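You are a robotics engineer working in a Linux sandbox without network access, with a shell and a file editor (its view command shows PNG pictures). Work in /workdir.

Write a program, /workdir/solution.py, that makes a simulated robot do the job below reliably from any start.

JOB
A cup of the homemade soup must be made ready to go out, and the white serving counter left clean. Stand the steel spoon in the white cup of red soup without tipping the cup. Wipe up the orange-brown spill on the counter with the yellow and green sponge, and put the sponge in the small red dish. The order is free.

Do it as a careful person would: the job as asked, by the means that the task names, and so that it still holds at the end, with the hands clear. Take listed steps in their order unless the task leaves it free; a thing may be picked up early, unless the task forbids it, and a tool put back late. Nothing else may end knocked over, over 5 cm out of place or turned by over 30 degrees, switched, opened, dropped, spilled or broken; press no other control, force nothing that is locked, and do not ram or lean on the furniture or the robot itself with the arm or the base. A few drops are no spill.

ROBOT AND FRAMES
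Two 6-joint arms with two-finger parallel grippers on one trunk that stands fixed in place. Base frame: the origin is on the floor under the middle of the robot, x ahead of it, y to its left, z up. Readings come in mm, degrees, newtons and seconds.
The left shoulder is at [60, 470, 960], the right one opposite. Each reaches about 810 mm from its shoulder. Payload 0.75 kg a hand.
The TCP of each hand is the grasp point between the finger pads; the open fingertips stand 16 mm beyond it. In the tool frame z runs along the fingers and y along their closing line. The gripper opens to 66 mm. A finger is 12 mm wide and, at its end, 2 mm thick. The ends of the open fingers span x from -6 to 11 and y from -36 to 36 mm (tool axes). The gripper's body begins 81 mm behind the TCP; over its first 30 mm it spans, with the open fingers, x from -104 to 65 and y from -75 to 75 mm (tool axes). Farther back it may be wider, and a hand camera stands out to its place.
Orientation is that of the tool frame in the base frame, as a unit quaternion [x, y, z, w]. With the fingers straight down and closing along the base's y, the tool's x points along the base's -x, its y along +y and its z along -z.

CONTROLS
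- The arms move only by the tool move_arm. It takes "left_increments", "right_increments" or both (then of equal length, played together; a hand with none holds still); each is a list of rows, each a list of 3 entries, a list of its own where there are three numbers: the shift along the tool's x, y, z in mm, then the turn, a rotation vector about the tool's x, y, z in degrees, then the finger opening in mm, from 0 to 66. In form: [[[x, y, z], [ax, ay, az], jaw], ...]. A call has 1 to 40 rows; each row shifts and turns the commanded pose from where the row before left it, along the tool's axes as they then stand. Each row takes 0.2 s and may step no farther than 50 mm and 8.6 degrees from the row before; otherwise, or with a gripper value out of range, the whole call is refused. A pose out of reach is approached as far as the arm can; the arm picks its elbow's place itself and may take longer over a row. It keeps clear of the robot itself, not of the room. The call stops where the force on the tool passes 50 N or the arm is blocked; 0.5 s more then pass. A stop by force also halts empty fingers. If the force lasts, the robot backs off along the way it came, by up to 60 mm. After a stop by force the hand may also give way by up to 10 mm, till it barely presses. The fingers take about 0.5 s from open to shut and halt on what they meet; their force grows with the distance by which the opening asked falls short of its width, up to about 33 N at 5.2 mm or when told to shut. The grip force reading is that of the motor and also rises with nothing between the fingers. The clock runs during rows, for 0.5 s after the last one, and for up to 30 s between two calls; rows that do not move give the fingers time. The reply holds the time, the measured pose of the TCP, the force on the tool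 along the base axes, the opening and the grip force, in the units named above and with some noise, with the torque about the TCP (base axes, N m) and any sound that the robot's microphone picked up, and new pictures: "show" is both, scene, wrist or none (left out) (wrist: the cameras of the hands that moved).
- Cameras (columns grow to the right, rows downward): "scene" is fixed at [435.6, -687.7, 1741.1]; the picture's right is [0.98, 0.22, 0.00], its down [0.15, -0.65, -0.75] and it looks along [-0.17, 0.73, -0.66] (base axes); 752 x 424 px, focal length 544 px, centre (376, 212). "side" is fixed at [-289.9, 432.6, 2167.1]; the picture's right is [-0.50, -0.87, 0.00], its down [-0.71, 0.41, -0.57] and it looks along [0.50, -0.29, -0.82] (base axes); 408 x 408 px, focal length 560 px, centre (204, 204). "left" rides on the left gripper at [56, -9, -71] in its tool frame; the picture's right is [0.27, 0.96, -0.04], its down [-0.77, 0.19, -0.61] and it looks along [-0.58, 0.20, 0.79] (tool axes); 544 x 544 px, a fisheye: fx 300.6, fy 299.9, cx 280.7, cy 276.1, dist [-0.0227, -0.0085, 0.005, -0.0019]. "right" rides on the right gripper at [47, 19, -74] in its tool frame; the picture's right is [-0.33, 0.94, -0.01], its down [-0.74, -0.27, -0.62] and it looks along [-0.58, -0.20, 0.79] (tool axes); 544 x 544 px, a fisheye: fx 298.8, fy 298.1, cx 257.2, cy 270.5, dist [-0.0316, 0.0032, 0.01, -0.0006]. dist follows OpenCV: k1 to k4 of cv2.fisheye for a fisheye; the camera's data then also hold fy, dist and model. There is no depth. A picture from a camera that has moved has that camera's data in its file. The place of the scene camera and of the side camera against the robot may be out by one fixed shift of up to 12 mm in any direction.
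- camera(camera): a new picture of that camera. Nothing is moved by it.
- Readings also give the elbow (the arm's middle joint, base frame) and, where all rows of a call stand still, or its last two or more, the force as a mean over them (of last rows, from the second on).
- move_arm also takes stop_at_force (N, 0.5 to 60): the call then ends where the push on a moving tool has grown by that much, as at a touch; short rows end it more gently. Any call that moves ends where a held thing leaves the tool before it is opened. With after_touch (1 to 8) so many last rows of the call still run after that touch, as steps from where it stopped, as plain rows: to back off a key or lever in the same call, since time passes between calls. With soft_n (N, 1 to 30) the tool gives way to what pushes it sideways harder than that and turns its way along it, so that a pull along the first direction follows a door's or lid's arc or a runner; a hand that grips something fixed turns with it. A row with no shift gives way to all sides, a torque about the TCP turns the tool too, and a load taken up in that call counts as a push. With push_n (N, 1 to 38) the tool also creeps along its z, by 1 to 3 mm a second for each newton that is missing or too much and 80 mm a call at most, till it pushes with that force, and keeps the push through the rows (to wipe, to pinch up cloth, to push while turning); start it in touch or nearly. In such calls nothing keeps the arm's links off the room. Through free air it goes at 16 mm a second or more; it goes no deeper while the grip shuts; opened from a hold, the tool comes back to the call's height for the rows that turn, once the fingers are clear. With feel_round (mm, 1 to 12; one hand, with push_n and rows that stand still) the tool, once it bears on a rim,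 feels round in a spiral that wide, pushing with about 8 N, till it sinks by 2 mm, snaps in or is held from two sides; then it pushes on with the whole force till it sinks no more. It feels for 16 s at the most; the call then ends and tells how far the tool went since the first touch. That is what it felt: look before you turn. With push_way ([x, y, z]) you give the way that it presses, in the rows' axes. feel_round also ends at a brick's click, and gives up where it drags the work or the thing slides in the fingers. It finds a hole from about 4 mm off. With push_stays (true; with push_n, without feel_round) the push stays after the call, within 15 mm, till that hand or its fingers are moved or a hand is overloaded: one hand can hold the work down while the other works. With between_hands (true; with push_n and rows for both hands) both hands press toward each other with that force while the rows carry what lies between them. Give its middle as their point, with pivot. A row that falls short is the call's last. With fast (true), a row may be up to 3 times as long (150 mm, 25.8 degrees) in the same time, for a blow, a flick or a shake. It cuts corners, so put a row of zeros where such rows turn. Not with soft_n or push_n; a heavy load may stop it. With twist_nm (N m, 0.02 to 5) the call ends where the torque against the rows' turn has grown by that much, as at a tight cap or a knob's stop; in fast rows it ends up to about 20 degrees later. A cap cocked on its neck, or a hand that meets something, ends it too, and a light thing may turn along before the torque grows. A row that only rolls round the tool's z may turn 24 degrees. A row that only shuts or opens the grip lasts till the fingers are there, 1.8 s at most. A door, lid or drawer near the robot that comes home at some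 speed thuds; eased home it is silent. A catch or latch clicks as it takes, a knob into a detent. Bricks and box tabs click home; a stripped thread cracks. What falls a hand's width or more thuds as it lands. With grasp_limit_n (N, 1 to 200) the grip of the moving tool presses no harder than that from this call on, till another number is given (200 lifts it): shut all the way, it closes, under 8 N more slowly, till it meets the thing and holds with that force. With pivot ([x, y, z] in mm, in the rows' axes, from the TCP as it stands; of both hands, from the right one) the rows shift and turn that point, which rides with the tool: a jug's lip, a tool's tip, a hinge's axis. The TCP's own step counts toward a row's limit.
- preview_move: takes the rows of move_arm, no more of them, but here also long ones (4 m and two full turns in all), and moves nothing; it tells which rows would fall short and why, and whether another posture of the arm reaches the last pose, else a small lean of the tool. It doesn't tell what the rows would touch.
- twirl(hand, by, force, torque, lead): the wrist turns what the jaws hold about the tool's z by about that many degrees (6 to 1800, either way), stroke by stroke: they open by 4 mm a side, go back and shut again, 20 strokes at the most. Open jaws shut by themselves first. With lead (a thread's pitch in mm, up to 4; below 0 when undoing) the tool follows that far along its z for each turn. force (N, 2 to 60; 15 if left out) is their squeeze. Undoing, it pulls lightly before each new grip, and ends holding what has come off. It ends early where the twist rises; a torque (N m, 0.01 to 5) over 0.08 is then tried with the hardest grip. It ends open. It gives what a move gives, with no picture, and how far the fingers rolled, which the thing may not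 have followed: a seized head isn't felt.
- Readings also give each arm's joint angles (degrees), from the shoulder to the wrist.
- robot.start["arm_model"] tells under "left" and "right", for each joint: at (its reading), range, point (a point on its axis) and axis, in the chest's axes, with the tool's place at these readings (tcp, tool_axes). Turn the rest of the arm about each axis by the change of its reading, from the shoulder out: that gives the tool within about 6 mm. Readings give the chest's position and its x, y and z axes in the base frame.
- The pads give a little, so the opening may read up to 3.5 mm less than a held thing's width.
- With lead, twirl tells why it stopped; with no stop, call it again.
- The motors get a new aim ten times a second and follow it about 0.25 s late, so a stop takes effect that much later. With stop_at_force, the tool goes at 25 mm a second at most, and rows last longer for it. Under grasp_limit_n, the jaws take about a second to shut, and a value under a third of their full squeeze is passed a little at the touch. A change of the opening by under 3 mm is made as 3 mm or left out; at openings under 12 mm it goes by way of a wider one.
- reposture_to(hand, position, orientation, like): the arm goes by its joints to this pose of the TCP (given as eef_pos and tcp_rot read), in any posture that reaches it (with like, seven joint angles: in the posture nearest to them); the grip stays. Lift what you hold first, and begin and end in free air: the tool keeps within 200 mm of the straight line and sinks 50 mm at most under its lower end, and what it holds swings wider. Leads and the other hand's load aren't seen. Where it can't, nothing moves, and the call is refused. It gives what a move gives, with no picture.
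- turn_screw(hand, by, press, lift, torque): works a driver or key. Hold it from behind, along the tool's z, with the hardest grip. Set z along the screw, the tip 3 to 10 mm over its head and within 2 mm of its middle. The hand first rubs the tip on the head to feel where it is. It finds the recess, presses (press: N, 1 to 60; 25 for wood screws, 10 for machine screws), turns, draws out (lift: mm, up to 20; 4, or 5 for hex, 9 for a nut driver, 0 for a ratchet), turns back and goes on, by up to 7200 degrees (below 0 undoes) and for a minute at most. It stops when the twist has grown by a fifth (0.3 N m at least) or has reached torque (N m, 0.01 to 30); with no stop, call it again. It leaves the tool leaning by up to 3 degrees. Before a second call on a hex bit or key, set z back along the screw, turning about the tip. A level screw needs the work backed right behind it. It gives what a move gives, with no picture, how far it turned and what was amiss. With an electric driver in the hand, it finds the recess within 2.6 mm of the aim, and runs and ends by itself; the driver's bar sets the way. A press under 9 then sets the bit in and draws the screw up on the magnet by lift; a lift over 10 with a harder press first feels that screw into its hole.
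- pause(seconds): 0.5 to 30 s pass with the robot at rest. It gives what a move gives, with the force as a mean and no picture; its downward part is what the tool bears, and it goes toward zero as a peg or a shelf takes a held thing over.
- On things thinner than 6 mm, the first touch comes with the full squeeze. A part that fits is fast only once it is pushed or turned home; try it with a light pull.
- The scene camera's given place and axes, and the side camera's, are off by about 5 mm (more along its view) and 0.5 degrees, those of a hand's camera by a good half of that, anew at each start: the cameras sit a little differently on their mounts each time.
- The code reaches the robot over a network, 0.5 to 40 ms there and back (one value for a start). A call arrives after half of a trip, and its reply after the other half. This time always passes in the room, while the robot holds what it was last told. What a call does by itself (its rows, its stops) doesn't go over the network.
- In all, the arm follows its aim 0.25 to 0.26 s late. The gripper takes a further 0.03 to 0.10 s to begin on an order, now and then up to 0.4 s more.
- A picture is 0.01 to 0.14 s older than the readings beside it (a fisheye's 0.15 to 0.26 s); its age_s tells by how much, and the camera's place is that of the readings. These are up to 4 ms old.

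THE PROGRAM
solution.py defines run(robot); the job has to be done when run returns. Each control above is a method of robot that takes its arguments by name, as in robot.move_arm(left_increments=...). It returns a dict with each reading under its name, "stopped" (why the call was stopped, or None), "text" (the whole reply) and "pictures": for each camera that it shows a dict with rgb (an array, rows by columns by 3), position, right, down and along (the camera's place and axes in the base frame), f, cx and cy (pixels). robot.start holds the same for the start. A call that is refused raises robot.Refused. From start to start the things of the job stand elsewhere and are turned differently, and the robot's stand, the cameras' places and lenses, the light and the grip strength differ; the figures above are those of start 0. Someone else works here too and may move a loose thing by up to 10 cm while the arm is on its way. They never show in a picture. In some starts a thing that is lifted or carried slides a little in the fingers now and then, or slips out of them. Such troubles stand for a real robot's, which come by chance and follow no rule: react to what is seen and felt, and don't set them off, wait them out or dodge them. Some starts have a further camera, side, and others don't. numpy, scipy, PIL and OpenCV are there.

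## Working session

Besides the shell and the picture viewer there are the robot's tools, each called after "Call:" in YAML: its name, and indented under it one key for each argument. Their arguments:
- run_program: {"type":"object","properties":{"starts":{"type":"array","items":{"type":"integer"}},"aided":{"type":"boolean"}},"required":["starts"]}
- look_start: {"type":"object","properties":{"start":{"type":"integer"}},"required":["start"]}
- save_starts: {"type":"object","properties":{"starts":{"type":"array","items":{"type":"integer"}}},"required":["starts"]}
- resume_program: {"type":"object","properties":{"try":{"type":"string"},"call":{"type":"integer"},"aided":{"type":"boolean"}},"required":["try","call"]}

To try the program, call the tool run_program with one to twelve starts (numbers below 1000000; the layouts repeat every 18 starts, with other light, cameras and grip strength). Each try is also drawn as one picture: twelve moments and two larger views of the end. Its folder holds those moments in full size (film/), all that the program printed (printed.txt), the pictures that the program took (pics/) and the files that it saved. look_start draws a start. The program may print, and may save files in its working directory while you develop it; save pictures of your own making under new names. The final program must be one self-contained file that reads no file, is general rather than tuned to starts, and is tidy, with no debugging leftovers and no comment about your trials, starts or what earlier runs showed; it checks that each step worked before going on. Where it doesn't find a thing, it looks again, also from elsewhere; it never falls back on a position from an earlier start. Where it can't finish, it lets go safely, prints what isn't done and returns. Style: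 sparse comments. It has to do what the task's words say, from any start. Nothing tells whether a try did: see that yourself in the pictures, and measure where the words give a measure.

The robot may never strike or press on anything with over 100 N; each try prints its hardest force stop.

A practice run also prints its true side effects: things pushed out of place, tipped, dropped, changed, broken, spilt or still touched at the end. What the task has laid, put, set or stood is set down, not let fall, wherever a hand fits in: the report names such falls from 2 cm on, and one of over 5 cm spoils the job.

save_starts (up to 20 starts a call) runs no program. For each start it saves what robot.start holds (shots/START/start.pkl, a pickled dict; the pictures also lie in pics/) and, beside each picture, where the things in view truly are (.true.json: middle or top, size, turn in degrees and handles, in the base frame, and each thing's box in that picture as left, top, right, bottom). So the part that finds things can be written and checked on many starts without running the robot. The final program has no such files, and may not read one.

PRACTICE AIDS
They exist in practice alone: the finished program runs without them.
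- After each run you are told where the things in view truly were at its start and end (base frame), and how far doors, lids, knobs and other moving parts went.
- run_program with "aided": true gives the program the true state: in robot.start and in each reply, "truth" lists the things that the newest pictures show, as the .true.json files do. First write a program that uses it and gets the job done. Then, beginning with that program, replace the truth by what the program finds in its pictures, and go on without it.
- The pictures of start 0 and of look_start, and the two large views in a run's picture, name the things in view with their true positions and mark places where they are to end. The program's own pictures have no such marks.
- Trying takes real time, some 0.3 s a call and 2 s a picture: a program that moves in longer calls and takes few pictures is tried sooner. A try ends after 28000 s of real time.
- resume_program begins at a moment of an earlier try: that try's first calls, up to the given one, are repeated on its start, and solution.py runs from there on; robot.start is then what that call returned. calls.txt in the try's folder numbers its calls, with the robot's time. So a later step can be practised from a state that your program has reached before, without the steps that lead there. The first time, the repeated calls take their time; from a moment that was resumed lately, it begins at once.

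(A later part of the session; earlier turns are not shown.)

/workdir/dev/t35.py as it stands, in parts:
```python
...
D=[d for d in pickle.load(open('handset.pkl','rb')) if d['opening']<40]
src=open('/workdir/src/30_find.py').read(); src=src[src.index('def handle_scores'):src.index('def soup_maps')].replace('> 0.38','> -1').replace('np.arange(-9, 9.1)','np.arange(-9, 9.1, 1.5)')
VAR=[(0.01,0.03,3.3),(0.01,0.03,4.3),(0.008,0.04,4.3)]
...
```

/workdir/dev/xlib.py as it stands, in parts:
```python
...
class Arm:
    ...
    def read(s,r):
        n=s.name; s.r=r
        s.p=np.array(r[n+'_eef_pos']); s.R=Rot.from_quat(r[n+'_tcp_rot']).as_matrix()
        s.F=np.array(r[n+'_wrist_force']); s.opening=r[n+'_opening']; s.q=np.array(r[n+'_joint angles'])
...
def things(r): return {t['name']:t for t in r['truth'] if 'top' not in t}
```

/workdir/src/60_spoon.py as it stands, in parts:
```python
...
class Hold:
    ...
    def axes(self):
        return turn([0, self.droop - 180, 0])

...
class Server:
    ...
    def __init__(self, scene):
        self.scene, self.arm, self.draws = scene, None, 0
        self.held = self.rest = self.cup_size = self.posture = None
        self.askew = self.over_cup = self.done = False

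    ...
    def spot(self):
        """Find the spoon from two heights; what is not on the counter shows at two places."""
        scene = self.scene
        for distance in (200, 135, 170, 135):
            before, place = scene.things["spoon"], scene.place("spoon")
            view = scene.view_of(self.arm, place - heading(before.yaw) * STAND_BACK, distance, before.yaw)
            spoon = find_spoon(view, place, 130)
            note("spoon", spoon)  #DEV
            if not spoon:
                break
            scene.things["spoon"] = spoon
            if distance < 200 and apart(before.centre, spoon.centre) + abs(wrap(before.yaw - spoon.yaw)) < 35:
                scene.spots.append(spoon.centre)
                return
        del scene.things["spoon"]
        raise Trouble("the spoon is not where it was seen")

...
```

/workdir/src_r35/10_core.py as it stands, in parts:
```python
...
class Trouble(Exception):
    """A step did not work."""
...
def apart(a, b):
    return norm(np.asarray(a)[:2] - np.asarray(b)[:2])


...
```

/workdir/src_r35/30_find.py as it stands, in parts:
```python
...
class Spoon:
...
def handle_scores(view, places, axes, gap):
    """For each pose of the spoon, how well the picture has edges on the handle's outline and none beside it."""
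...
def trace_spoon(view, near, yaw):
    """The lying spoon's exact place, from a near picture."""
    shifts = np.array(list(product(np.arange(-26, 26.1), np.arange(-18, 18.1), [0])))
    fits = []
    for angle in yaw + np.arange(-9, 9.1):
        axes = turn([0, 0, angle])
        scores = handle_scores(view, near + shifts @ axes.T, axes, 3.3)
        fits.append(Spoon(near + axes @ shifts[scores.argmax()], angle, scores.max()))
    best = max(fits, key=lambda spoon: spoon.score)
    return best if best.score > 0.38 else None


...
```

```bash
cd /workdir && cat src/10_core.py
```

```text
"""Wipe the spill, put the sponge in the red dish and stand the spoon in the cup of soup.

Lengths are in mm, angles in degrees, places in the base frame unless a name says otherwise.
"""
import re
from dataclasses import dataclass, replace
from itertools import product

import cv2
import numpy as np
from scipy import ndimage
from scipy.optimize import least_squares
from scipy.spatial.transform import Rotation

UP = np.array([0.0, 0.0, 1.0])
TIP = 16.0          # fingertips beyond the TCP
PAD_X = 2.5         # middle of the fingertips along the tool's x
OPEN = 66.0
RIM_OVER_SOUP = 32.0


class Trouble(Exception):
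    """A step did not work."""


# ---------------------------------------------------------------- geometry

def turn(vector):
    return cv2.Rodrigues(np.radians(np.array(vector, float)))[0]


def turn_of(matrix):
    return Rotation.from_matrix(matrix).as_rotvec(degrees=True)


def norm(v):
    return float(np.linalg.norm(v))


def unit(v):
    return np.asarray(v, float) / max(norm(v), 1e-9)


def wrap(angle, period=360.0):
    return (angle + period / 2) % period - period / 2


def heading(yaw):
    return np.array([np.cos(np.radians(yaw)), np.sin(np.radians(yaw)), 0.0])


def yaw_of(v):
    return float(np.degrees(np.arctan2(v[1], v[0])))


def at_height(p, z):
    return np.array([p[0], p[1], z], float)


def apart(a, b):
    return norm(np.asarray(a)[:2] - np.asarray(b)[:2])


def facing(yaw, pitch=0.0):
    """Fingers down and the hand camera looking toward yaw; pitch swings the fingers that way."""
    return turn([0, 0, yaw]) @ turn([0, 180 - pitch, 0])


def stepped(start, poses, step, swing):
    """Poses from start through the given ones, at most step mm and swing degrees apart."""
    out, (p0, R0) = [], start
    for p, R in poses:
        w = turn_of(R0.T @ R)
        n = max(1, int(np.ceil(max(norm(p - p0) / step, norm(w) / swing))))
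        out += [(p0 + (p - p0) * i / n, R0 @ turn(w * i / n)) for i in range(1, n + 1)]
        p0, R0 = out[-1]
    return out


def corrected(p, R, jacobian, offsets):
    change = jacobian @ offsets
    return p + change[:3], turn(change[3:]) @ R


class View:
    """A picture and its camera; a hand's view follows that hand's latest calibration."""

    def __init__(self, picture, arm=None):
        self.data, self.arm = picture, arm
        self.rgb = cv2.GaussianBlur(np.asarray(picture["rgb"], np.float32), (0, 0), 0.8)
        self.place = np.array(picture["position"], float)
        self.axes = np.array([picture[k] for k in ("right", "down", "along")], float).T
        if arm:
            self.reading, self.opening = arm.reading, arm.opening
            p, R, _ = self.reading
            self.place, self.axes = R.T @ (self.place - p), R.T @ self.axes

    def pose(self, offsets=None):
        if not self.arm:
            return self.place, self.axes
        p, R = corrected(*self.reading, self.arm.offsets if offsets is None else offsets)
        return p + R @ (self.place + self.arm.mount), R @ self.axes

    def _bend(self, theta):
        return 1 + sum(k * theta ** (2 * i + 2) for i, k in enumerate(self.data["dist"]))

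    def rays(self, pixels):
        """Unit rays in the camera's own axes."""
        d = self.data
        xy = (np.atleast_2d(pixels) - [d["cx"], d["cy"]]) / [d["f"], d.get("fy", d["f"])]
        r = np.maximum(np.hypot(*xy.T), 1e-9)
        theta = np.arctan(r)
        if "dist" in d:
            for _ in range(8):
                theta = r / self._bend(theta)
        return np.c_[xy * (np.sin(theta) / r)[:, None], np.cos(theta)]

    def project(self, points, in_tool=False):
        origin, axes = (self.place + self.arm.mount, self.axes) if in_tool else self.pose()
        d, q = self.data, (np.atleast_2d(points) - origin) @ axes
        r = np.maximum(np.hypot(q[:, 0], q[:, 1]), 1e-9)
        theta = np.minimum(np.arctan2(r, q[:, 2]), 1.4)
        size = theta * self._bend(theta) if "dist" in d else np.tan(theta)
        return q[:, :2] * (size / r)[:, None] * [d["f"], d.get("fy", d["f"])] + [d["cx"], d["cy"]]

    def on_plane(self, pixels, z):
        origin, axes = self.pose()
        rays = self.rays(pixels) @ axes.T
        return origin + rays * ((z - origin[2]) / np.minimum(rays[:, 2], -0.02))[:, None]

    def shows(self, pixels, margin=3):
        h, w = self.rgb.shape[:2]
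        u, v = np.atleast_2d(pixels).T
        inside = (u >= margin) & (u < w - margin) & (v >= margin) & (v < h - margin)
        if "dist" in self.data:
            inside &= np.hypot(u - self.data["cx"], v - self.data["cy"]) < self.data["f"] * 0.98 - margin
        return inside


# ---------------------------------------------------------------- arms

# Corners of the gripper's body and of its camera, in tool axes.
BODY = np.array([[x, y, z] for x, side, z in ((-104, 30, -81), (-104, 30, -130), (-40, 75, -81), (30, 75, -81),
                                              (72, 35, -66), (85, 35, -110)) for y in (-side, side)], float)
# How far each joint's aim must lead, either way, before friction lets it follow.
DEAD_BAND = np.array([0.1, 0.78, 0.48, 0.05, 0.08, 0.08])


class Arm:
    """One arm. Its poses are best estimates: the readings corrected by fitted joint offsets."""

    def __init__(self, robot, name):
        self.robot, self.name = robot, name
        model = robot.start["arm_model"][name]
        points = np.array(model["point"], float)
        self.shoulder = points[1] + robot.start["chest position"]
        upper, fore = points[3] - points[1], points[5] - points[3]
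        self.links = norm(upper), norm(fore), norm(model["tcp"] - points[5])
        self.crook = np.degrees(np.arccos(unit(upper) @ unit(fore))) - model["at"][3]
        self.limits = np.delete(np.array(model["range"], float), 2, axis=0)
        mirror = np.sign(model["axis"][0][2])
        self.signs = np.array([mirror, 1, 1, mirror, 1, mirror])
        self.offsets, self.doubt = np.zeros(6), np.diag([1.0, 1.0, 1.3, 3.0, 3.0, 3.0]) ** 2
        self.mount, self.mounts = np.zeros(3), []
        self._read(robot.start)
        self.aim, self.slack, self.jaw, self.knocks = self.reading[:2], np.zeros(6), OPEN, 0
        self.lens = View(robot.start["pictures"].get(name) or robot.camera(camera=name)["pictures"][name], self)

    def _read(self, reply):
        self.q = np.delete(reply[self.name + "_joint angles"], 2) * self.signs
        self.reading = (np.array(reply[self.name + "_eef_pos"], float),
                        Rotation.from_quat(reply[self.name + "_tcp_rot"]).as_matrix(), self.chain(self.q)[2])
        self.opening = float(reply[self.name + "_opening"])
        self.grip = float(reply[self.name + "_finger_force"])

    @property
    def p(self):
        return corrected(*self.reading, self.offsets)[0]

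    @property
    def R(self):
        return corrected(*self.reading, self.offsets)[1]

    @property
    def tips(self):
        return self.p + self.R @ [PAD_X, 0, TIP]

    def chain(self, q):
        """The pose at joint angles q, and its change for each degree of each joint."""
        base = turn([0, 0, q[0]])
        elbow = self.shoulder + base @ turn([0, q[1] - self.crook, 0])[:, 2] * self.links[0]
        fore = base @ turn([0, q[1] + q[2], 0]) @ turn([0, 0, q[3]])
        wrist = elbow + fore[:, 2] * self.links[1]
        R = fore @ turn([0, q[4], 0]) @ turn([0, 0, q[5]])
        p = wrist + R[:, 2] * self.links[2]
        axes = np.array([UP, base[:, 1], base[:, 1], fore[:, 2], fore[:, 1], R[:, 2]])
        levers = p - np.array([self.shoulder, self.shoulder, elbow, wrist, wrist, wrist])
        return p, R, np.r_[np.radians(np.cross(axes, levers)).T, axes.T]

    def joints(self, p, R):
        """Joint angles for a pose, elbow up and wrist unflipped; None where it is too far."""
        upper, fore, hand = self.links
        wrist = p - R[:, 2] * hand - self.shoulder
        d = norm(wrist)
        if not 150 < d < upper + fore - 1 or norm(wrist[:2]) < 100:
            return None
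        line = np.degrees(np.arccos(wrist[2] / d))
        first = line - np.degrees(np.arccos((upper ** 2 + d ** 2 - fore ** 2) / (2 * upper * d)))
        second = line + np.degrees(np.arccos((fore ** 2 + d ** 2 - upper ** 2) / (2 * fore * d)))
        W = (turn([0, 0, yaw_of(wrist)]) @ turn([0, second, 0])).T @ R
        return np.array([yaw_of(wrist), first + self.crook, second - first - self.crook, yaw_of(W[:, 2]),
                         np.degrees(np.arccos(np.clip(W[2, 2], -1, 1))), yaw_of([-W[2, 0], W[2, 1]])]) - self.offsets

    def margin(self, p, R):
        """Degrees left to the nearest joint limit, straight elbow or straight wrist."""
        q = self.joints(p, R)
        if q is None:
            return -90.0
        return min((q - self.limits[:, 0]).min(), (self.limits[:, 1] - q).min(),
                   q[2] + self.crook - 12, q[4] - 10)

    def _aimed(self, poses):
        for pose in poses:
            before, after = self.joints(*self.aim), self.joints(*pose)
            if before is not None and after is not None:
                self.slack = np.clip(self.slack + after - before, -DEAD_BAND, DEAD_BAND)
            self.aim = pose

    def play(self, aims, step=35.0, swing=7.5, rest=0):
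        """Command the given poses, which are in terms of the readings."""
        aims = stepped(self.aim, aims, step, swing)
        aims += (aims[-1:] or [self.aim]) * rest
        while aims:
            part = aims[:40]
            rows = [[(R0.T @ (p - p0)).tolist(), turn_of(R0.T @ R).tolist(), self.jaw]
                    for (p0, R0), (p, R) in zip([self.aim] + part, part)]
            reply = self.robot.move_arm(**{self.name + "_increments": rows})
            self._read(reply)
            stopped = reply["stopped"] or ("out of reach" in reply["text"] and "a pose is out of reach")
            self._aimed([self.reading[:2]] if stopped else part)
            if not stopped:
                aims = aims[40:]
                continue
            if "left the tool" not in stopped:
                self.knocks += "force" in stopped
                raise Trouble(stopped)
            # Yielding foam gives this stop too, so it is checked elsewhere whether a thing is still held.
            row = re.search(r"row (\d+)", stopped)
            aims = stepped(self.aim, aims[max(1, int(row[1])) if row else 1:], 45, 8.4)

    def aim_for(self, p, R):
        q = self.joints(p, R)
        if q is None:
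            raise Trouble("a pose is out of reach")
        return corrected(p, R, self.chain(q)[2], -self.offsets)

    def route(self, start, goal):
        """Poses from start to goal: straight where the joints allow it, else evenly by the joints."""
        line, q0, q1 = stepped(start, [goal], 34, 7.3), self.joints(*start), self.joints(*goal)
        q0 = self.q if q0 is None else q0
        if min(self.margin(*pose) for pose in line) > 1.5:
            if np.abs(np.diff([q0] + [self.joints(*pose) for pose in line], axis=0)).max() < 25:
                return line
        if self.margin(*goal) < 0:
            raise Trouble("a pose is out of reach")
        return [self.chain(q + self.offsets)[:2] for q in np.linspace(q0, q1, int(norm(q1 - q0) / 6) + 2)[1:]]

    def lifted(self, p, R, by):
        """A pose so much higher; where the arm is too short for that, the fingers lean outward."""
        axis = heading(yaw_of(p - self.shoulder) - 90)
        for height, lean in product(np.linspace(by, 0, 6)[:-1], range(0, int(min(by / 2, 40)) + 1, 2)):
            pose = p + UP * height, turn(axis * lean) @ R
            if self.margin(*pose) > 2:
                return pose
        return p, R

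    def move(self, p, R, **pace):
        self.play([self.aim_for(*pose) for pose in self.route((self.p, self.R), (p, R))], **pace)

    def travel(self, p, R, floor, load=(), **pace):
        """Go to a pose such that, between its ends, the hand and its load stay above a height."""
        points = np.array([*BODY, [0, -36, TIP], [0, 36, TIP], *load])

        def lowest(pose):
            return pose[0][2] + (points @ pose[1][2]).min()

        here, best = (self.p, self.R), None
        for extra in (2, 25, 60, 120):
            start, end = (self.lifted(*pose, max(0.0, floor + extra - lowest(pose))) for pose in (here, (p, R)))
            middle = self.route(start, end)
            low = min(map(lowest, middle))
            if best is None or low > best[0] + 5:
                best = low, start, middle
            if low >= floor - 5:
                break
        _, start, middle = best
        poses = [start] * (norm(start[0] - here[0]) > 1) + middle + self.route(middle[-1], (p, R))
        self.play([self.aim_for(*pose) for pose in poses], **pace)

    def nudge(self, p, R, **pace):
        """Move each joint's aim by what it lacks of a pose, which makes up for sag and friction."""
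        goal, now, aimed = (self.joints(*pose) for pose in (self.aim_for(p, R), self.reading[:2], self.aim))
        if goal is None or now is None or aimed is None or np.abs(goal - now).max() > 70:
            raise Trouble("a pose is out of reach")
        lead = aimed - now + np.where(np.abs(goal - now) > 0.2, np.sign(goal - now) * DEAD_BAND - self.slack, 0)
        ends = np.clip([now, goal] + np.clip(lead, -3.5, 3.5) + self.offsets, *(self.limits + [0.5, -0.5]).T)
        self.play([self.chain(q)[:2] for q in ends], **pace)

    def settle(self, p, R, within=1.5, tries=4):
        for done in range(4):
            off = norm(p - self.p)
            if (off < within and norm(turn_of(R @ self.R.T)) < 1.0) or (done >= tries and off < 12):
                break
            self.nudge(p, R, step=12, rest=1)
        if norm(p - self.p) > 12:
            raise Trouble("the hand does not get to its place")

    def rise(self, by):
        p, R = self.lifted(self.p, self.R, by)
        self.play([(self.aim[0] + p - self.p, R @ self.R.T @ self.aim[1])], step=15, swing=4)

    def set_jaw(self, jaw, rest=3):
        self.jaw = float(jaw)
        self.play([], rest=rest)

    def look(self):
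        """A picture from the hand once the arm has come to rest."""
        for _ in range(4):
            before = self.reading[0]
            self.play([], rest=1)
            if norm(self.reading[0] - before) < 1.5:
                break
        return View(self.robot.camera(camera=self.name)["pictures"][self.name], self)
```

```bash
cd /workdir && cat src/20_fit.py src/40_scene.py src/70_run.py dev/wrap.py
```

```text
# ---------------------------------------------------------------- measuring with a hand camera

@dataclass
class Slab:
    """A level rectangle with rounded corners, height above the counter at a scale of one."""
    centre: np.ndarray
    yaw: float
    size: np.ndarray
    usual: tuple
    corner: float
    height: float

    @property
    def scale(self):
        return float(np.mean(self.size / self.usual))

    @property
    def counter(self):
        return self.centre[2] - self.height * self.scale

    def distance(self, points):
        d = np.atleast_2d(points) - self.centre
        a = np.abs(d @ heading(self.yaw)) - self.size[0] / 2 + self.corner
        b = np.abs(d @ heading(self.yaw + 90)) - self.size[1] / 2 + self.corner
        return np.hypot(np.maximum(a, 0), np.maximum(b, 0)) + np.minimum(np.maximum(a, b), 0) - self.corner

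    def miss(self, origin, rays):
        """By what angle, in radians, each ray passes outside the outline."""
        reach = (self.centre[2] - origin[2]) / np.minimum(rays[:, 2], -0.02)
        return self.distance(origin + rays * reach[:, None]) / reach

    def outline(self):
        a = np.radians(np.arange(0, 360, 10))
        u, v = (np.clip(1.3 * f(a), -1, 1)[:, None] for f in (np.cos, np.sin))
        return self.centre + (u * heading(self.yaw) * self.size[0] + v * heading(self.yaw + 90) * self.size[1]) / 2


class Soup(Slab):
    """The soup's disc as seen through the cup's mouth; size holds their two diameters."""

    def miss_disc(self, origin, rays, z, diameter):
        reach = (self.centre[2] + z - origin[2]) / np.minimum(rays[:, 2], -0.02)
        d = origin + rays * reach[:, None] - self.centre
        return (np.hypot(d[:, 0], d[:, 1]) - diameter / 2) / reach

    def miss_mouth(self, origin, rays):
        return self.miss_disc(origin, rays, RIM_OVER_SOUP * self.scale, self.size[1])

    def miss(self, origin, rays):
        return np.maximum(self.miss_disc(origin, rays, 0, self.size[0]), self.miss_mouth(origin, rays))

    def outline(self):
        return np.array([self.centre + heading(a) * self.size[0] / 2 for a in range(0, 360, 10)])


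def sample(image, pixels):
    u, v = np.round(pixels).astype(int).T
    return image[np.clip(v, 0, image.shape[0] - 1), np.clip(u, 0, image.shape[1] - 1)]


def balanced(view, around, radius):
    """The picture in units of the counter's white, which is taken from rings around a place."""
    rings = np.array([around + heading(a) * r for a in range(0, 360, 6)
                      for r in np.linspace(60, np.clip(radius, 130, 300), 6)])
    pixels = view.project(rings)
    colours = sample(view.rgb, pixels[view.shows(pixels)])
    if len(colours) < 30:
        colours = view.rgb[::8, ::8].reshape(-1, 3)
    light = colours.min(axis=1)
    return view.rgb / np.maximum(np.median(colours[light >= 0.8 * np.percentile(light, 90)], axis=0), 1)


def greenness(image):
    return image[..., 1] - np.maximum(image[..., 0], image[..., 2])


def redness(image):
    return image[..., 0] - np.maximum(image[..., 1], image[..., 2])


def blobs(mask, least):
    count, labels, stats, _ = cv2.connectedComponentsWithStats(mask.astype(np.uint8))
    return [labels == i for i in range(1, count) if stats[i, cv2.CC_STAT_AREA] >= least]


def border(mask):
    contours = cv2.findContours(mask.astype(np.uint8), cv2.RETR_EXTERNAL, cv2.CHAIN_APPROX_NONE)[0]
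    return max(contours, key=len)[:, 0].astype(float)


def outward(contour):
    along = np.roll(contour, -3, axis=0) - np.roll(contour, 3, axis=0)
    return np.c_[-along[:, 1], along[:, 0]] / np.maximum(np.hypot(*along.T), 1e-6)[:, None]


def free_edge(view, image, mask):
    """The part of a convex thing's outline that neither a finger, the spoon nor the picture's edge cuts off."""
    contour = border(mask)
    normal, hull = outward(contour), cv2.convexHull(contour.astype(np.float32))
    no_finger = (image.max(axis=2) > 0.4) | (redness(image) > np.maximum(0.03, 0.25 * image[..., 0]))
    free = sample(no_finger, contour + 4 * normal) & sample(no_finger, contour + 7 * normal) & view.shows(contour, 8)
    free &= np.array([cv2.pointPolygonTest(hull, tuple(point), True) < 3 for point in contour])
    return (contour + 0.5 * normal)[free]


def calibrate(arm, view):
    """Find where the camera sits on the hand from the corners of the open fingertips."""
    sights = []
    for side in (-1, 1):
        corner = np.array([7.5, side * (view.opening / 2 + 0.8), TIP])
        pixel, ahead = view.project([corner, corner + [2, 0, 2]], in_tool=True)
        u, v = np.round(pixel).astype(int) - 36
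        patch = cv2.resize(view.rgb[v:v + 72, u:u + 72].max(axis=2), None, fx=4, fy=4,
                           interpolation=cv2.INTER_CUBIC)
        dark, light = np.percentile(patch, [4, 65])
        parts = blobs(patch < (dark + light) / 2, 1500)
        if light < 2 * dark or len(parts) != 1 or parts[0][:8].any():
            return
        points = np.argwhere(parts[0])[:, ::-1]
        found = (points[np.argmax(points @ (ahead - pixel))] + 0.5) / 4 - 0.5 + [u, v]
        ray = view.axes @ view.rays(found)[0]
        sights.append((np.eye(3) - np.outer(ray, ray), corner - view.place))
    mount = np.linalg.solve(sum(across for across, _ in sights), sum(across @ to for across, to in sights))
    if norm(mount) < 12 and max(norm(across @ (to - mount)) for across, to in sights) < 0.8:
        arm.mounts.append(mount)
        arm.mount = np.median(arm.mounts, axis=0)


JOINT_PLAY = np.array([0.08, 0.15, 0.2, 0.3, 0.4, 0.3])


def fit_shape(sightings, guess, offsets, doubt, counter, size_doubt):
    """Fit a shape and the arm's joint offsets to outlines, given as (view, pixels, miss method), the newest last.

    offsets and doubt are the prior and its covariance; counter is its height and the doubt of that.
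    Gives the shape, the offsets, their covariance and the worst outline's miss in pixels.
    """
    rays = [view.rays(pixels[np.linspace(0, len(pixels) - 1, 70).astype(int)]) for view, pixels, _ in sightings]
    weight = np.linalg.inv(np.linalg.cholesky(doubt))

    def shape_of(x):
        return replace(guess, centre=x[:3], yaw=x[3], size=x[4:6])

    def misses(x):
        out = []
        for (view, _, miss), ray, play in zip(sightings, rays, np.r_[x[12:], np.zeros(6)].reshape(-1, 6)):
            origin, axes = view.pose(x[6:12] + play * JOINT_PLAY)
            out.append(miss(shape_of(x), origin, ray @ axes.T) * view.data["f"])
        return out

    def residuals(x):
        miss, growth = np.concatenate(misses(x)), x[4:6] / guess.size - 1
        return np.r_[0.4 * miss / (1 + miss ** 2 / 2) ** 0.3, growth / size_doubt, (growth[0] - growth[1]) / 0.02,
                     weight @ (x[6:12] - offsets), (shape_of(x).counter - counter[0]) / counter[1],
                     (x[3] - guess.yaw) / 90, x[12:]]

    fit = least_squares(residuals, np.r_[guess.centre, guess.yaw, guess.size, offsets,
                                         np.zeros(6 * len(sightings) - 6)], max_nfev=40)
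    return (shape_of(fit.x), fit.x[6:12], np.linalg.pinv(fit.jac.T @ fit.jac)[6:12, 6:12],
            max(float(np.percentile(np.abs(m), 75)) for m in misses(fit.x)))


# ---------------------------------------------------------------- the workplace

MODELS = {"sponge": SPONGE, "dish": DISH, "cup": SOUP}
CLEAR_HEIGHT = 175.0    # over all that stands on the counter
JOINT_DRIFT = np.diag([0.15, 0.4, 0.4, 0.6, 0.8, 0.6]) ** 2


def filled(corners):
    """Some corners and the middles between them."""
    return np.unique((corners[:, None] + corners[None]).reshape(-1, 3) / 2, axis=0)


def finger_points(opening, side):
    corners = [[7.5, 0, 16], [-2, 0, 16], [7.5, 2, 16], [-2, 2, 16], [18, 0, -48], [-14, 0, -48], [17, 36, -25],
               [-10, 36, -25], [22, 44, -50], [-14, 44, -50], [20, 0, -80], [20, 44, -80]]
    return filled((np.array(corners, float) + [0, opening / 2, 0]) * [1, side, 1])


def free_sight(arm, opening, load):
    """The pixels of a hand's camera that neither its fingers nor its load cover."""
    covered = np.zeros(arm.lens.rgb.shape[:2], np.uint8)
    for points in finger_points(opening, -1), finger_points(opening, 1), filled(np.array(load)):
        cv2.fillConvexPoly(covered, cv2.convexHull(arm.lens.project(points, True).astype(np.int32)), 1)
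    return cv2.dilate(covered, np.ones((21, 21))) == 0


def share_seen(arm, free, points, p, R):
    pixels = arm.lens.project((points - p) @ R, in_tool=True)
    return float(np.mean(sample(free, pixels) & arm.lens.shows(pixels, 20)))


def leaning(arm, place, yaw, out=0.0, aside=0.0):
    """An orientation whose fingers lean away from the shoulder and to its left by so much."""
    bearing = yaw_of(place - arm.shoulder)
    return turn(heading(bearing - 90) * out + heading(bearing) * aside) @ facing(yaw)


def upright(arm, place, in_tool, yaw, out=0.0, aside=0.0, room=4.0, slant=np.eye(3)):
    """The least leaning pose that has a place at the given point of the tool frame.

    slant is how the hand is turned against what it holds, which is then what is kept upright."""
    for extra in range(0, 61, 3):
        for swing in (0, -12, 12):
            R = leaning(arm, place, yaw + swing, out + extra, aside) @ slant
            if arm.margin(place - R @ in_tool, R) > room:
                return place - R @ in_tool, R
    raise Trouble("a place is out of reach")


class Scene:
    """What is known of the counter and the things on it."""

    def __init__(self, robot):
        self.robot = robot
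        self.arms = [Arm(robot, "left"), Arm(robot, "right")]
        self.fixed = [name for name in ("scene", "side") if name in robot.start["pictures"]]
        self.level, self.level_doubt = self.arms[0].shoulder[2] - 10, 40.0
        self.things, self.spots, self.searches = {}, [], []
        views = [View(robot.start["pictures"][name]) for name in self.fixed]
        for name in ("sponge", "dish", "cup", "spill", "spoon"):
            self.pick_out(name, views)

    def place(self, name):
        return at_height(self.things[name].centre, self.level)

    def nearest_arm(self, *places):
        return min(self.arms, key=lambda arm: max(apart(arm.shoulder, place) for place in places))

    def overhang(self, point):
        """How far a point lies outside the part of the counter on which things were seen."""
        hull = cv2.convexHull(np.array(self.spots, np.float32)[:, :2].copy())
        return max(0.0, -cv2.pointPolygonTest(hull, (float(point[0]), float(point[1])), True))

    def pick_out(self, name, views, near=None, radius=650.0):
        """Look for a thing in some pictures and note where it is."""
        if near is None:
            near = np.mean(self.spots, axis=0) if self.spots else [400, 200]
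        near, found = at_height(near, self.level), []
        for view in views:
            if name == "spoon":
                found.append(find_spoon(view, near, radius))
            elif name == "spill":
                found += find_stains(view, near, radius, 600)
            else:
                found.append((find_slab(view, MODELS[name], near, radius * 1.15) or [None])[0])
        found = [thing for thing in found if thing and self.plausible(thing.centre)]
        if not found:
            return False
        if name == "spoon":
            found.sort(key=lambda spoon: self.overhang(spoon.centre) / 2500 - spoon.score)
        else:
            if name == "spill":
                found.sort(key=lambda stain: -len(stain.points))
            self.spots.append(found[0].centre)
        self.things[name] = found[0]
        return True

    def plausible(self, place):
        return apart(self.nearest_arm(place).shoulder, place) < 850 and (len(self.spots) < 4 or self.overhang(place) < 400)

    def fixed_views(self):
        return [View(self.robot.camera(camera=name)["pictures"][name]) for name in self.fixed]

    def park(self, arm):
        home = at_height(arm.shoulder + [240, 0, 0], self.level + 225)
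        if norm(arm.p - home) > 60:
            arm.travel(home, facing(0), self.level + CLEAR_HEIGHT)

    def make_room(self, arm):
        for other in self.arms:
            if other is not arm:
                self.park(other)

    def view_of(self, arm, place, distance, yaw=None, out=0.0, aside=0.0, floor=95.0):
        """Bring the empty hand's camera over a place and take a picture."""
        yaw = yaw_of(place - arm.shoulder) if yaw is None else yaw
        p, R = upright(arm, place, [12, 0, distance], yaw, out, aside)
        arm.jaw = OPEN
        arm.travel(p, R, self.level + self.level_doubt + (floor if apart(arm.p, p) < 300 else CLEAR_HEIGHT))
        view = arm.look()
        calibrate(arm, view)
        return view

    def search(self, name, by_hand=False):
        """Find a thing anew: by the fixed cameras, with the arms out of their way, then from the hands."""
        self.things.pop(name, None)
        if not by_hand:
            if self.pick_out(name, self.fixed_views()):
                return
            self.make_room(None)
            if self.pick_out(name, self.fixed_views()):
                return
        places = [self.place(other) for other in ("cup", "spill", "dish", "sponge", "spoon") if other in self.things]
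        for place in places + [at_height([420, y], self.level) for y in (-150, 150, 450)]:
            arm = self.nearest_arm(place)
            self.make_room(arm)
            for swing in (-45, 45):
                view = self.view_of(arm, place, 260, yaw_of(place - arm.shoulder) + swing)
                if self.pick_out(name, [view], place, 320):
                    return
        raise Trouble(f"the {name} is nowhere to be seen")

    def need(self, name):
        if name not in self.things:
            self.searches.append(name)
            self.search(name, by_hand=self.searches.count(name) % 2 == 0)
        return self.place(name)

    def measure(self, arm, name, stations):
        """Measure a thing from some stations, each a distance, a turn and two leans of the hand."""
        self.need(name)
        gauge = Gauge(self, arm, name)
        for distance, swing, out, aside in stations * 2:
            place = self.things[name].centre
            gauge.add(self.view_of(arm, place, distance + self.level_doubt, yaw_of(place - arm.shoulder) + swing,
                                   out, aside))
            if len(gauge.sightings) >= len(stations):
                return gauge
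        del self.things[name]
        raise Trouble(f"the {name} cannot be measured")


class Gauge:
    """Gathers one hand's views of a thing; starts afresh when they show that it has been moved."""

    def __init__(self, scene, arm, name, size=None):
        self.scene, self.arm, self.name, self.sightings = scene, arm, name, []
        self.prior = arm.offsets, arm.doubt + JOINT_DRIFT, (scene.level, scene.level_doubt)
        self.size, self.size_doubt = (np.array(MODELS[name].usual), 0.04) if size is None else (size, 0.01)

    def add(self, view, least=0.45):
        scene, model, known = self.scene, MODELS[self.name], self.scene.things[self.name]
        found, fresh = find_slab(view, model, scene.place(self.name), 160, least), []
        if found:
            fresh = [([(view, found[1], type(model).miss)], guess) for guess in (found[0], known)]
        mouth = find_mouth(view, known) if model is SOUP else None
        if mouth is not None:
            fresh.append(([(view, mouth, Soup.miss_mouth)], known))
        joined = [(self.sightings[-3:] + newest, guess) for newest, guess in fresh if self.sightings and guess is known]
        return self.adopt(joined) or self.adopt(fresh)

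    def adopt(self, trials):
        """Take over the best of some fits, if it is good and agrees with what is known of the arm."""
        scene, fits = self.scene, []
        for sightings, guess in trials:
            shape, offsets, doubt, miss = fit_shape(sightings, replace(guess, size=self.size), *self.prior,
                                                    self.size_doubt)
            change = offsets - self.prior[0]
            surprise = change @ np.linalg.solve(self.prior[1], change)
            note(self.name, len(sightings), sightings[-1][2].__name__[5:], shape.centre, shape.yaw, shape.size, offsets, "miss", miss, surprise)  #DEV
            if miss < 1.8 and surprise < 30:
                fits.append((miss, sightings, shape, offsets, doubt))
        if fits:
            _, self.sightings, shape, self.arm.offsets, self.arm.doubt = min(fits, key=lambda fit: fit[0])
            scene.things[self.name], scene.level = shape, shape.counter
            scene.level_doubt = min(self.prior[2][1], 12.0 if len(self.sightings) == 1 else 4.0)
        return bool(fits)


# ---------------------------------------------------------------- the job

def run(robot):
    def attempt(step, *arguments):
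        try:
            step(*arguments)
        except (Trouble, robot.Refused) as trouble:
            print("Trouble:", trouble)
            return False
        return True

    def carry_out(job):
        for _ in range(10):
            if attempt(job.work):
                return
            if job.arm:
                attempt(job.back_off)
                if job.arm.knocks > 2:
                    break
        if job.arm:
            job.arm.knocks = 0
            if not attempt(job.let_go):
                attempt(job.arm.set_jaw, OPEN)
                attempt(job.arm.rise, 60)

    scene = Scene(robot)
    jobs = Wiper(scene), Server(scene)
    for job in jobs:
        carry_out(job)
    for arm in scene.arms:
        attempt(scene.park, arm)
    undone = [part for job in jobs for part in job.undone()]
    print("Not done: " + "; ".join(undone) if undone else "The job is done.")


# ======== development wrapper
import pickle as _pk
np.set_printoptions(precision=1, suppress=True, linewidth=200)
_run = run
class _Spy:
    def __init__(s, robot):
        s._r, s.start, s.Refused, s.log, s.truth = robot, robot.start, robot.Refused, [('start', {}, robot.start)], {}
        s._t(robot.start)
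    def _t(s, r):
        for t in r.get('truth') or []:
            if 'top' not in t: s.truth[t['name']] = t
    def __getattr__(s, n):
        f = getattr(s._r, n)
        def g(**k):
            r = f(**k); s.log.append((n, k, r)); s._t(r)
            if r.get('stopped'): print('  [%d %s]' % (len(s.log) - 1, r['stopped'][11:].split(';')[0]))
            for l in r['text'].split('\n'):
                if any(w in l for w in ('sound', 'heard', 'short', 'reach')): print('  [call %d: %s]' % (len(s.log) - 1, l[:200]))
            return r
        return g
def run(robot):
    global SPY
    SPY = _Spy(robot)
    try: _run(SPY)
    finally: _pk.dump(SPY.log, open('log.pkl', 'wb'))
def _f(x):
    if isinstance(x, (float, np.floating)): return '%.2f' % x if abs(x) < 10 else '%.1f' % x
    if isinstance(x, np.ndarray): return '[' + ' '.join('%.1f' % v for v in x.ravel()) + ']'
    if isinstance(x, (list, tuple)): return '(' + ' '.join(map(_f, x)) + ')'
    if isinstance(x, Spoon): return _f((x.centre, x.yaw, x.score))
    return str(x)
_NOTES = open('notes.txt', 'w')
_print = print
def print(*a):
    _print(*a, file=_NOTES, flush=True)
    if not str(a[0]).startswith('  ['): _print(*a)
def note(*a): _print(len(SPY.log) - 1, *map(_f, a), file=_NOTES, flush=True)
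def truly(tag, *a):
    if not SPY.truth: return
    for c in ('scene', 'side'):
        if c in SPY.start['pictures']: SPY.camera(camera=c)
    t, c = SPY.truth.get('soup spoon'), SPY.truth.get('soup cup')
    if t and c: note('TRUE', tag, np.array(t['centre']) - at_height(c['centre'], c['foot_top_z'][0]), t['yaw'], t['tilt'], 'believed', *a)
def truly_sponge(tag, *a):
    if not SPY.truth: return
    SPY.camera(camera='left')
    t = SPY.truth['sponge']; d = np.array(SPY.truth['red sponge dish']['centre']); note('TRUE', tag, t['centre'] - d, t['top_z'] - d[2], d, *a)
```

```bash
cd /workdir && cat src/50_sponge.py
```

```text
# ---------------------------------------------------------------- the sponge

GRIP_DEPTH = 23.0       # fingertips below the sponge's top
SQUEEZE = 40.0
DISH_FLOOR = 4.0


class Wiper:
    """Takes the sponge, wipes with it and puts it in the dish."""

    def __init__(self, scene):
        self.scene, self.arm = scene, None
        self.sole = self.slant = None       # the held sponge's underside and its turn, against the tool
        self.sizes, self.rounds = {}, 0
        self.clean = self.stowed = False

    def undone(self):
        return ["the spill is not wiped up"] * (not self.clean) + ["the sponge is not in the dish"] * (not self.stowed)

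    def load(self):
        return [self.sole + [x, y, z] @ self.slant for x in (-52, 52) for y in (-37, 37) for z in (0, -35)]

    def check_hold(self):
        if self.arm.grip < 1.5:
            self.arm.play([], rest=2)
        if self.arm.grip < 1.5:
            self.scene.things["sponge"].centre = at_height(self.arm.p, self.scene.level + SPONGE.height)
            self.sole = None
            raise Trouble("the sponge has slipped out")

    def survey(self):
        scene = self.scene
        self.arm = scene.nearest_arm(*(scene.need(name) for name in ("sponge", "spill", "dish")))
        scene.make_room(self.arm)
        scene.measure(self.arm, "dish", [(170, 0, 0, 0), (150, 35, 20, 0), (150, -35, 5, 15)])
        if not self.inspect():
            scene.search("spill", by_hand=True)
            self.inspect()
        self.sizes["dish"] = scene.things["dish"].size

    def inspect(self):
        """Look over the spill's place with the empty hand; tells whether a stain is there."""
        return self.note_stains(self.scene.view_of(self.arm, self.scene.place("spill"), 140), 110)

    def note_stains(self, view, radius):
        stains = find_stains(view, self.scene.place("spill"), radius, 8)
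        note("stains", [(len(s.points), s.centre) for s in stains])  #DEV
        if stains:
            points = np.concatenate([stain.points for stain in stains])
            self.scene.things["spill"] = Stain(extent(points)[0], points)
        return bool(stains)

    def take(self):
        scene, arm = self.scene, self.arm
        level = scene.level
        gauge = scene.measure(arm, "sponge", [(130, 0, 10, 0)])
        sponge = scene.things["sponge"]
        overview = gauge.sightings[-1][0]
        bearing = yaw_of(sponge.centre - arm.shoulder)
        yaw = bearing + wrap(sponge.yaw - bearing, 180)
        for height in (80, 45, 30, 30, 30, 30):
            before, yaw = sponge.centre, yaw + wrap(sponge.yaw - yaw, 180)
            p, R = upright(arm, sponge.centre + UP * height, [PAD_X, 0, 0], yaw, room=2)
            arm.travel(p, R, scene.level + min(height + 10, 80))
            arm.settle(p, R, 4, 2)
            if not gauge.add(arm.look()):
                raise Trouble("the sponge is not under the hand")
            sponge = scene.things["sponge"]
            if apart(before, sponge.centre) > 20:
                raise Trouble("the sponge has been moved")
            if height == 30 and apart(before, sponge.centre) < 4:
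                break
        else:
            raise Trouble("the sponge does not stay in its place")
        self.sizes["sponge"], self.stowed = sponge.size, False
        try:
            top = self.straddle(sponge, yaw + wrap(sponge.yaw - yaw, 180), overview)
        except Trouble:
            self.withdraw(sponge.centre[2])
            raise
        self.sole = arm.R.T @ (top.centre - UP * SPONGE.height * top.scale - arm.p) * [1, 0, 1]
        self.slant = facing(yaw_of(-arm.R[:, 0])).T @ arm.R
        if scene.things["dish"].distance(sponge.centre)[0] < 20:
            scene.level = level
        arm.set_jaw(SQUEEZE, 5)
        arm.rise(35)
        self.check_hold()

    def straddle(self, sponge, yaw, overview):
        """The sponge is as wide as the open fingers, so they are worked over it like a shoehorn:
        one goes down beside it and pushes it along while the other rolls down over the far edge."""
        arm, ground = self.arm, self.scene.place("sponge")
        image = balanced(overview, ground, 130)

        def room(way):
            strip = [ground + way * d + heading(yaw) * s for d in range(45, 100, 6) for s in range(-45, 46, 15)]
            reach = arm.margin(sponge.centre + way * 30, turn(np.cross(way, UP) * 16) @ facing(yaw))
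            return np.mean(sample(image, overview.project(strip)).min(axis=1) > 0.4) + np.clip(reach, -8, 5) / 10

        way = max((heading(yaw + 90), heading(yaw - 90)), key=room)
        R = upright(arm, sponge.centre + way * 28, [0, 0, 0], yaw, room=2)[1]

        def pose(roll, along, depth):
            rolled, half = turn(np.cross(way, UP) * roll) @ R, OPEN / 2 * np.sign(way @ R[:, 1])
            first_tip = sponge.centre + way * (along - OPEN / 2) - UP * depth
            return first_tip - rolled @ [PAD_X, -half, TIP], rolled

        arm.settle(*pose(16, -8, -6))
        arm.settle(*pose(16, -8, 11), within=2)
        for stage in ((16, 3, 12), (11, 7, 13), (6, 10, 14), (0, 14, 16), (0, 20, 17), (0, 26, 19)):
            arm.nudge(*pose(*stage), step=4)
        for _ in range(3):
            self.loosen()
            arm.settle(*pose(0, 27, GRIP_DEPTH), tries=3)
            top = self.seen_top(98, 4.5)
            if top and top.centre[2] - arm.tips[2] > GRIP_DEPTH - 7 and abs((top.centre - arm.p) @ arm.R[:, 1]) < 5:
                return top
        raise Trouble("the fingers did not get down beside the sponge")

    def seen_top(self, share, within):
        """The sponge's top at the open fingers, if so many percent of its outline show it level and undented."""
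        arm, view = self.arm, self.arm.look()
        image = balanced(view, at_height(arm.p, self.scene.level), 130)
        green = blobs(greenness(image) > np.maximum(0.02, 0.15 * image[..., 1]), 5000)
        if not green:
            return None
        origin, axes = view.pose()
        rays = view.rays(border(max(green, key=np.sum))) @ axes.T

        def top(x):
            return replace(SPONGE, centre=arm.tips + x[:3], yaw=yaw_of(arm.R[:, 0]) + x[3], size=self.sizes["sponge"])

        def misses(x):
            return top(x).miss(origin, rays) * norm(arm.tips - origin)

        limits = np.array([60, 60, 40, 60])
        fit = least_squares(misses, np.zeros(4), loss="soft_l1", bounds=(-limits, limits)).x
        note("top", arm.R.T @ fit[:3], arm.tips[2] + fit[2] - self.scene.level, np.percentile(np.abs(misses(fit)), [50, 90, 98]))  #DEV
        return top(fit) if np.percentile(np.abs(misses(fit)), share) < within else None

    def loosen(self):
        """A brief squeeze: the fingers open faster than the foam follows, which frees it."""
        self.arm.set_jaw(OPEN - 8, 2)
        self.arm.set_jaw(OPEN, 2)

    def withdraw(self, height):
        """Leave the sponge, whose top is at that height, though it clings between the open fingers.

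        They shift their hold up to its top, so that it slips from their tips as they open."""
        arm = self.arm
        p, R = arm.p + UP * (height - arm.tips[2]), arm.R
        arm.set_jaw(OPEN)
        self.sole = None
        if arm.p[2] < p[2] - 8:
            for depth in (16, 10):
                arm.settle(at_height(p, max(arm.p[2], p[2] - depth)), R, 2, 3)
                self.loosen()
            arm.set_jaw(OPEN - 18)
            arm.settle(p + UP * 3, R, 2, 3)
            truly_sponge("lifted", arm.p - p)  #DEV
            arm.set_jaw(OPEN)
        for _ in range(3):
            arm.settle(p + UP * 13, R, 3, 3)
            top = self.seen_top(90, 2.2)
            truly_sponge("left", arm.p - p)  #DEV
            if top and top.centre[2] < arm.tips[2] - 3:
                break
            self.strip_off(p, R)
        arm.rise(60)

    def strip_off(self, p, R):
        """Each fingertip in turn holds the sponge down while the other pulls free of it."""
        self.loosen()
        self.arm.set_jaw(OPEN - 22)
        for roll in (20, -20, 20):
            rolled = R @ turn([roll, 0, 0])
            if self.arm.margin(p, rolled) > 1:
                self.arm.settle(p + UP * 4 + (R - rolled)[:, 2] * TIP, rolled, 2, 2)
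        self.arm.settle(p + UP * 13, R, 2, 2)
        self.arm.set_jaw(OPEN)

    def glance(self, points, toward):
        """A picture of some points past the held sponge, taken from over the counter."""
        arm, middle = self.arm, points.mean(axis=0)
        free, best = free_sight(arm, SQUEEZE, self.load()), None
        way, now = unit(at_height(toward - middle, 0)), yaw_of(-arm.R[:, 0])
        for distance, height, yaw, out in product((70, 100, 130, 160), (80, 120, 160), range(0, 360, 15), (0, 15, 30)):
            place = at_height(middle + way * distance, self.scene.level + height)
            R = leaning(arm, place, yaw, out)
            p = place - R @ self.sole
            if arm.margin(p, R) > 5:
                merit = share_seen(arm, free, points, p, R) - abs(wrap(yaw - now)) / 1500 - height / 1500 - out / 300
                if best is None or merit > best[0]:
                    best = merit, p, R
        if best is None:
            raise Trouble("there is no place to look from")
        note("glance", best[0])  #DEV
        arm.travel(best[1], best[2], self.scene.level + 75, self.load())
        view = arm.look()
        self.check_hold()
        return view

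    def wipe(self):
        scene, arm = self.scene, self.arm
        stain, place = scene.things["spill"], scene.place("spill")
        radius = np.clip(max(apart(point, place) for point in stain.points[::5]) - 8, 18, 45)
        far = place + unit(at_height(place - arm.shoulder, 0)) * radius
        R = upright(arm, far + UP * 10, self.sole, yaw_of(-arm.R[:, 0]), room=3, slant=self.slant)[1]
        p = place - R @ self.sole - UP * min(3 + 2 * self.rounds, 9)
        self.rounds += 1
        arm.travel(p + UP * 30, R, scene.level + 25, self.load())
        self.check_hold()
        arm.settle(p, R, 2, 3)
        for angle in range(0, 721, 45):
            arm.nudge(p + heading(angle) * radius, R, step=8)
            note("w", arm.p - p, arm.grip)  #DEV
            self.check_hold()
        arm.nudge(p, R, step=8)
        arm.rise(45)
        self.check_hold()
        rim = np.array([place + heading(a) * (radius + 25) for a in range(0, 360, 20)])
        self.clean = not self.note_stains(self.glance(rim, scene.place("dish")), 90)

    def put_away(self):
        scene, arm = self.scene, self.arm
        gauge = Gauge(scene, arm, "dish", self.sizes["dish"])
        for _ in range(4):
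            before = scene.things["dish"]
            if gauge.add(self.glance(before.outline(), scene.place("spill"))):
                if apart(before.centre, scene.things["dish"].centre) < 8:
                    break
            else:
                scene.pick_out("dish", scene.fixed_views())
        else:
            raise Trouble("the dish is not to be seen")
        self.set_down(scene.place("dish") + UP * DISH_FLOOR, scene.things["dish"].yaw)

    def set_down(self, place, yaw):
        scene, arm = self.scene, self.arm
        bearing = yaw_of(place - arm.shoulder)
        R = upright(arm, place + UP * 35, self.sole, bearing + wrap(yaw - bearing, 180), room=2, slant=self.slant)[1]
        p = place - R @ self.sole
        arm.travel(p + UP * 30, R, scene.level + 34, self.load())
        arm.settle(p + UP * 18, R, 2, 3)
        arm.look()  #DEV
        self.check_hold()
        arm.settle(p, R, 2, 3)
        sponge = scene.things["sponge"]
        sponge.centre, sponge.yaw = place + UP * SPONGE.height * sponge.scale, yaw
        self.withdraw(sponge.centre[2])

    def is_in_dish(self):
        scene = self.scene
        place = scene.place("dish")
        view = scene.view_of(self.arm, place, 150)
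        sponge, dish = find_slab(view, SPONGE, place + UP * DISH_FLOOR, 200), scene.things["dish"]
        if not sponge:
            return False
        note("in dish", sponge[0].centre - dish.centre, dish.distance(sponge[0].outline()).max())  #DEV
        scene.things["sponge"] = sponge[0]
        return dish.distance(sponge[0].outline()).max() < -1

    def work(self):
        if "dish" not in self.sizes:
            self.survey()
        if self.sole is None:
            self.take()
        for _ in range(4):
            if not self.clean:
                self.wipe()
        self.put_away()
        self.stowed = self.is_in_dish()
        self.clean = not self.inspect()
        if self.undone():
            raise Trouble(" and ".join(self.undone()))

    def back_off(self):
        if self.sole is None:
            self.arm.set_jaw(OPEN)
        self.arm.rise(np.clip(self.scene.level + 100 - self.arm.p[2], 0, 70))

    def let_go(self):
        if self.sole is not None:
            self.set_down(self.scene.place("sponge"), self.scene.things["sponge"].yaw)
```

```bash
cd /workdir && cp -r src src_r36 && python3 - <<'E'
import re
p='src/30_find.py'; s=open(p).read()
s=s.replace('''        scores = handle_scores(view, near + shifts @ axes.T, axes, 3.3)
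        fits.append(Spoon(near + axes @ shifts[scores.argmax()], angle, scores.max()))
    best = max(fits, key=lambda spoon: spoon.score)
    return best if best.score > 0.38 else None
''','''        scores = handle_scores(view, near + shifts @ axes.T, axes, 4.2)
        fits.append(Spoon(near + axes @ shifts[scores.argmax()], angle, scores.max()))
    return max(fits, key=lambda spoon: spoon.score)
''')
open(p,'w').write(s)
p='src/60_spoon.py'; s=open(p).read()
s=s.replace('''            if not spoon:
                raise Trouble("the spoon is not under the hand")
            scene.things["spoon"] = spoon
            if height == 25 and apart(before.centre, spoon.centre) < 7:
                return
''','''            if spoon.score > max(0.42 - 0.05 * self.faint, 0.27):
                scene.things["spoon"] = spoon
                if height == 25 and apart(before.centre, spoon.centre) < 7:
                    return
            elif height == 25:
                self.faint += 1
                raise Trouble("the spoon is not under the hand")
''')
s=s.replace('''        self.scene, self.arm, self.draws = scene, None, 0
''','''        self.scene, self.arm = scene, None
        self.draws = self.faint = 0
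''')
open(p,'w').write(s)
E
./build.sh && diff -r src src_r36 | head -50
```

```text
diff -r src/30_find.py src_r36/30_find.py
181c181
<         scores = handle_scores(view, near + shifts @ axes.T, axes, 4.2)
---
>         scores = handle_scores(view, near + shifts @ axes.T, axes, 3.3)
183c183,184
<     return max(fits, key=lambda spoon: spoon.score)
---
>     best = max(fits, key=lambda spoon: spoon.score)
>     return best if best.score > 0.38 else None
diff -r src/60_spoon.py src_r36/60_spoon.py
62,63c62
<         self.scene, self.arm = scene, None
<         self.draws = self.faint = 0
---
>         self.scene, self.arm, self.draws = scene, None, 0
204,209c203
<             if spoon.score > max(0.42 - 0.05 * self.faint, 0.27):
<                 scene.things["spoon"] = spoon
<                 if height == 25 and apart(before.centre, spoon.centre) < 7:
<                     return
<             elif height == 25:
<                 self.faint += 1
---
>             if not spoon:
210a205,207
>             scene.things["spoon"] = spoon
>             if height == 25 and apart(before.centre, spoon.centre) < 7:
>                 return
```

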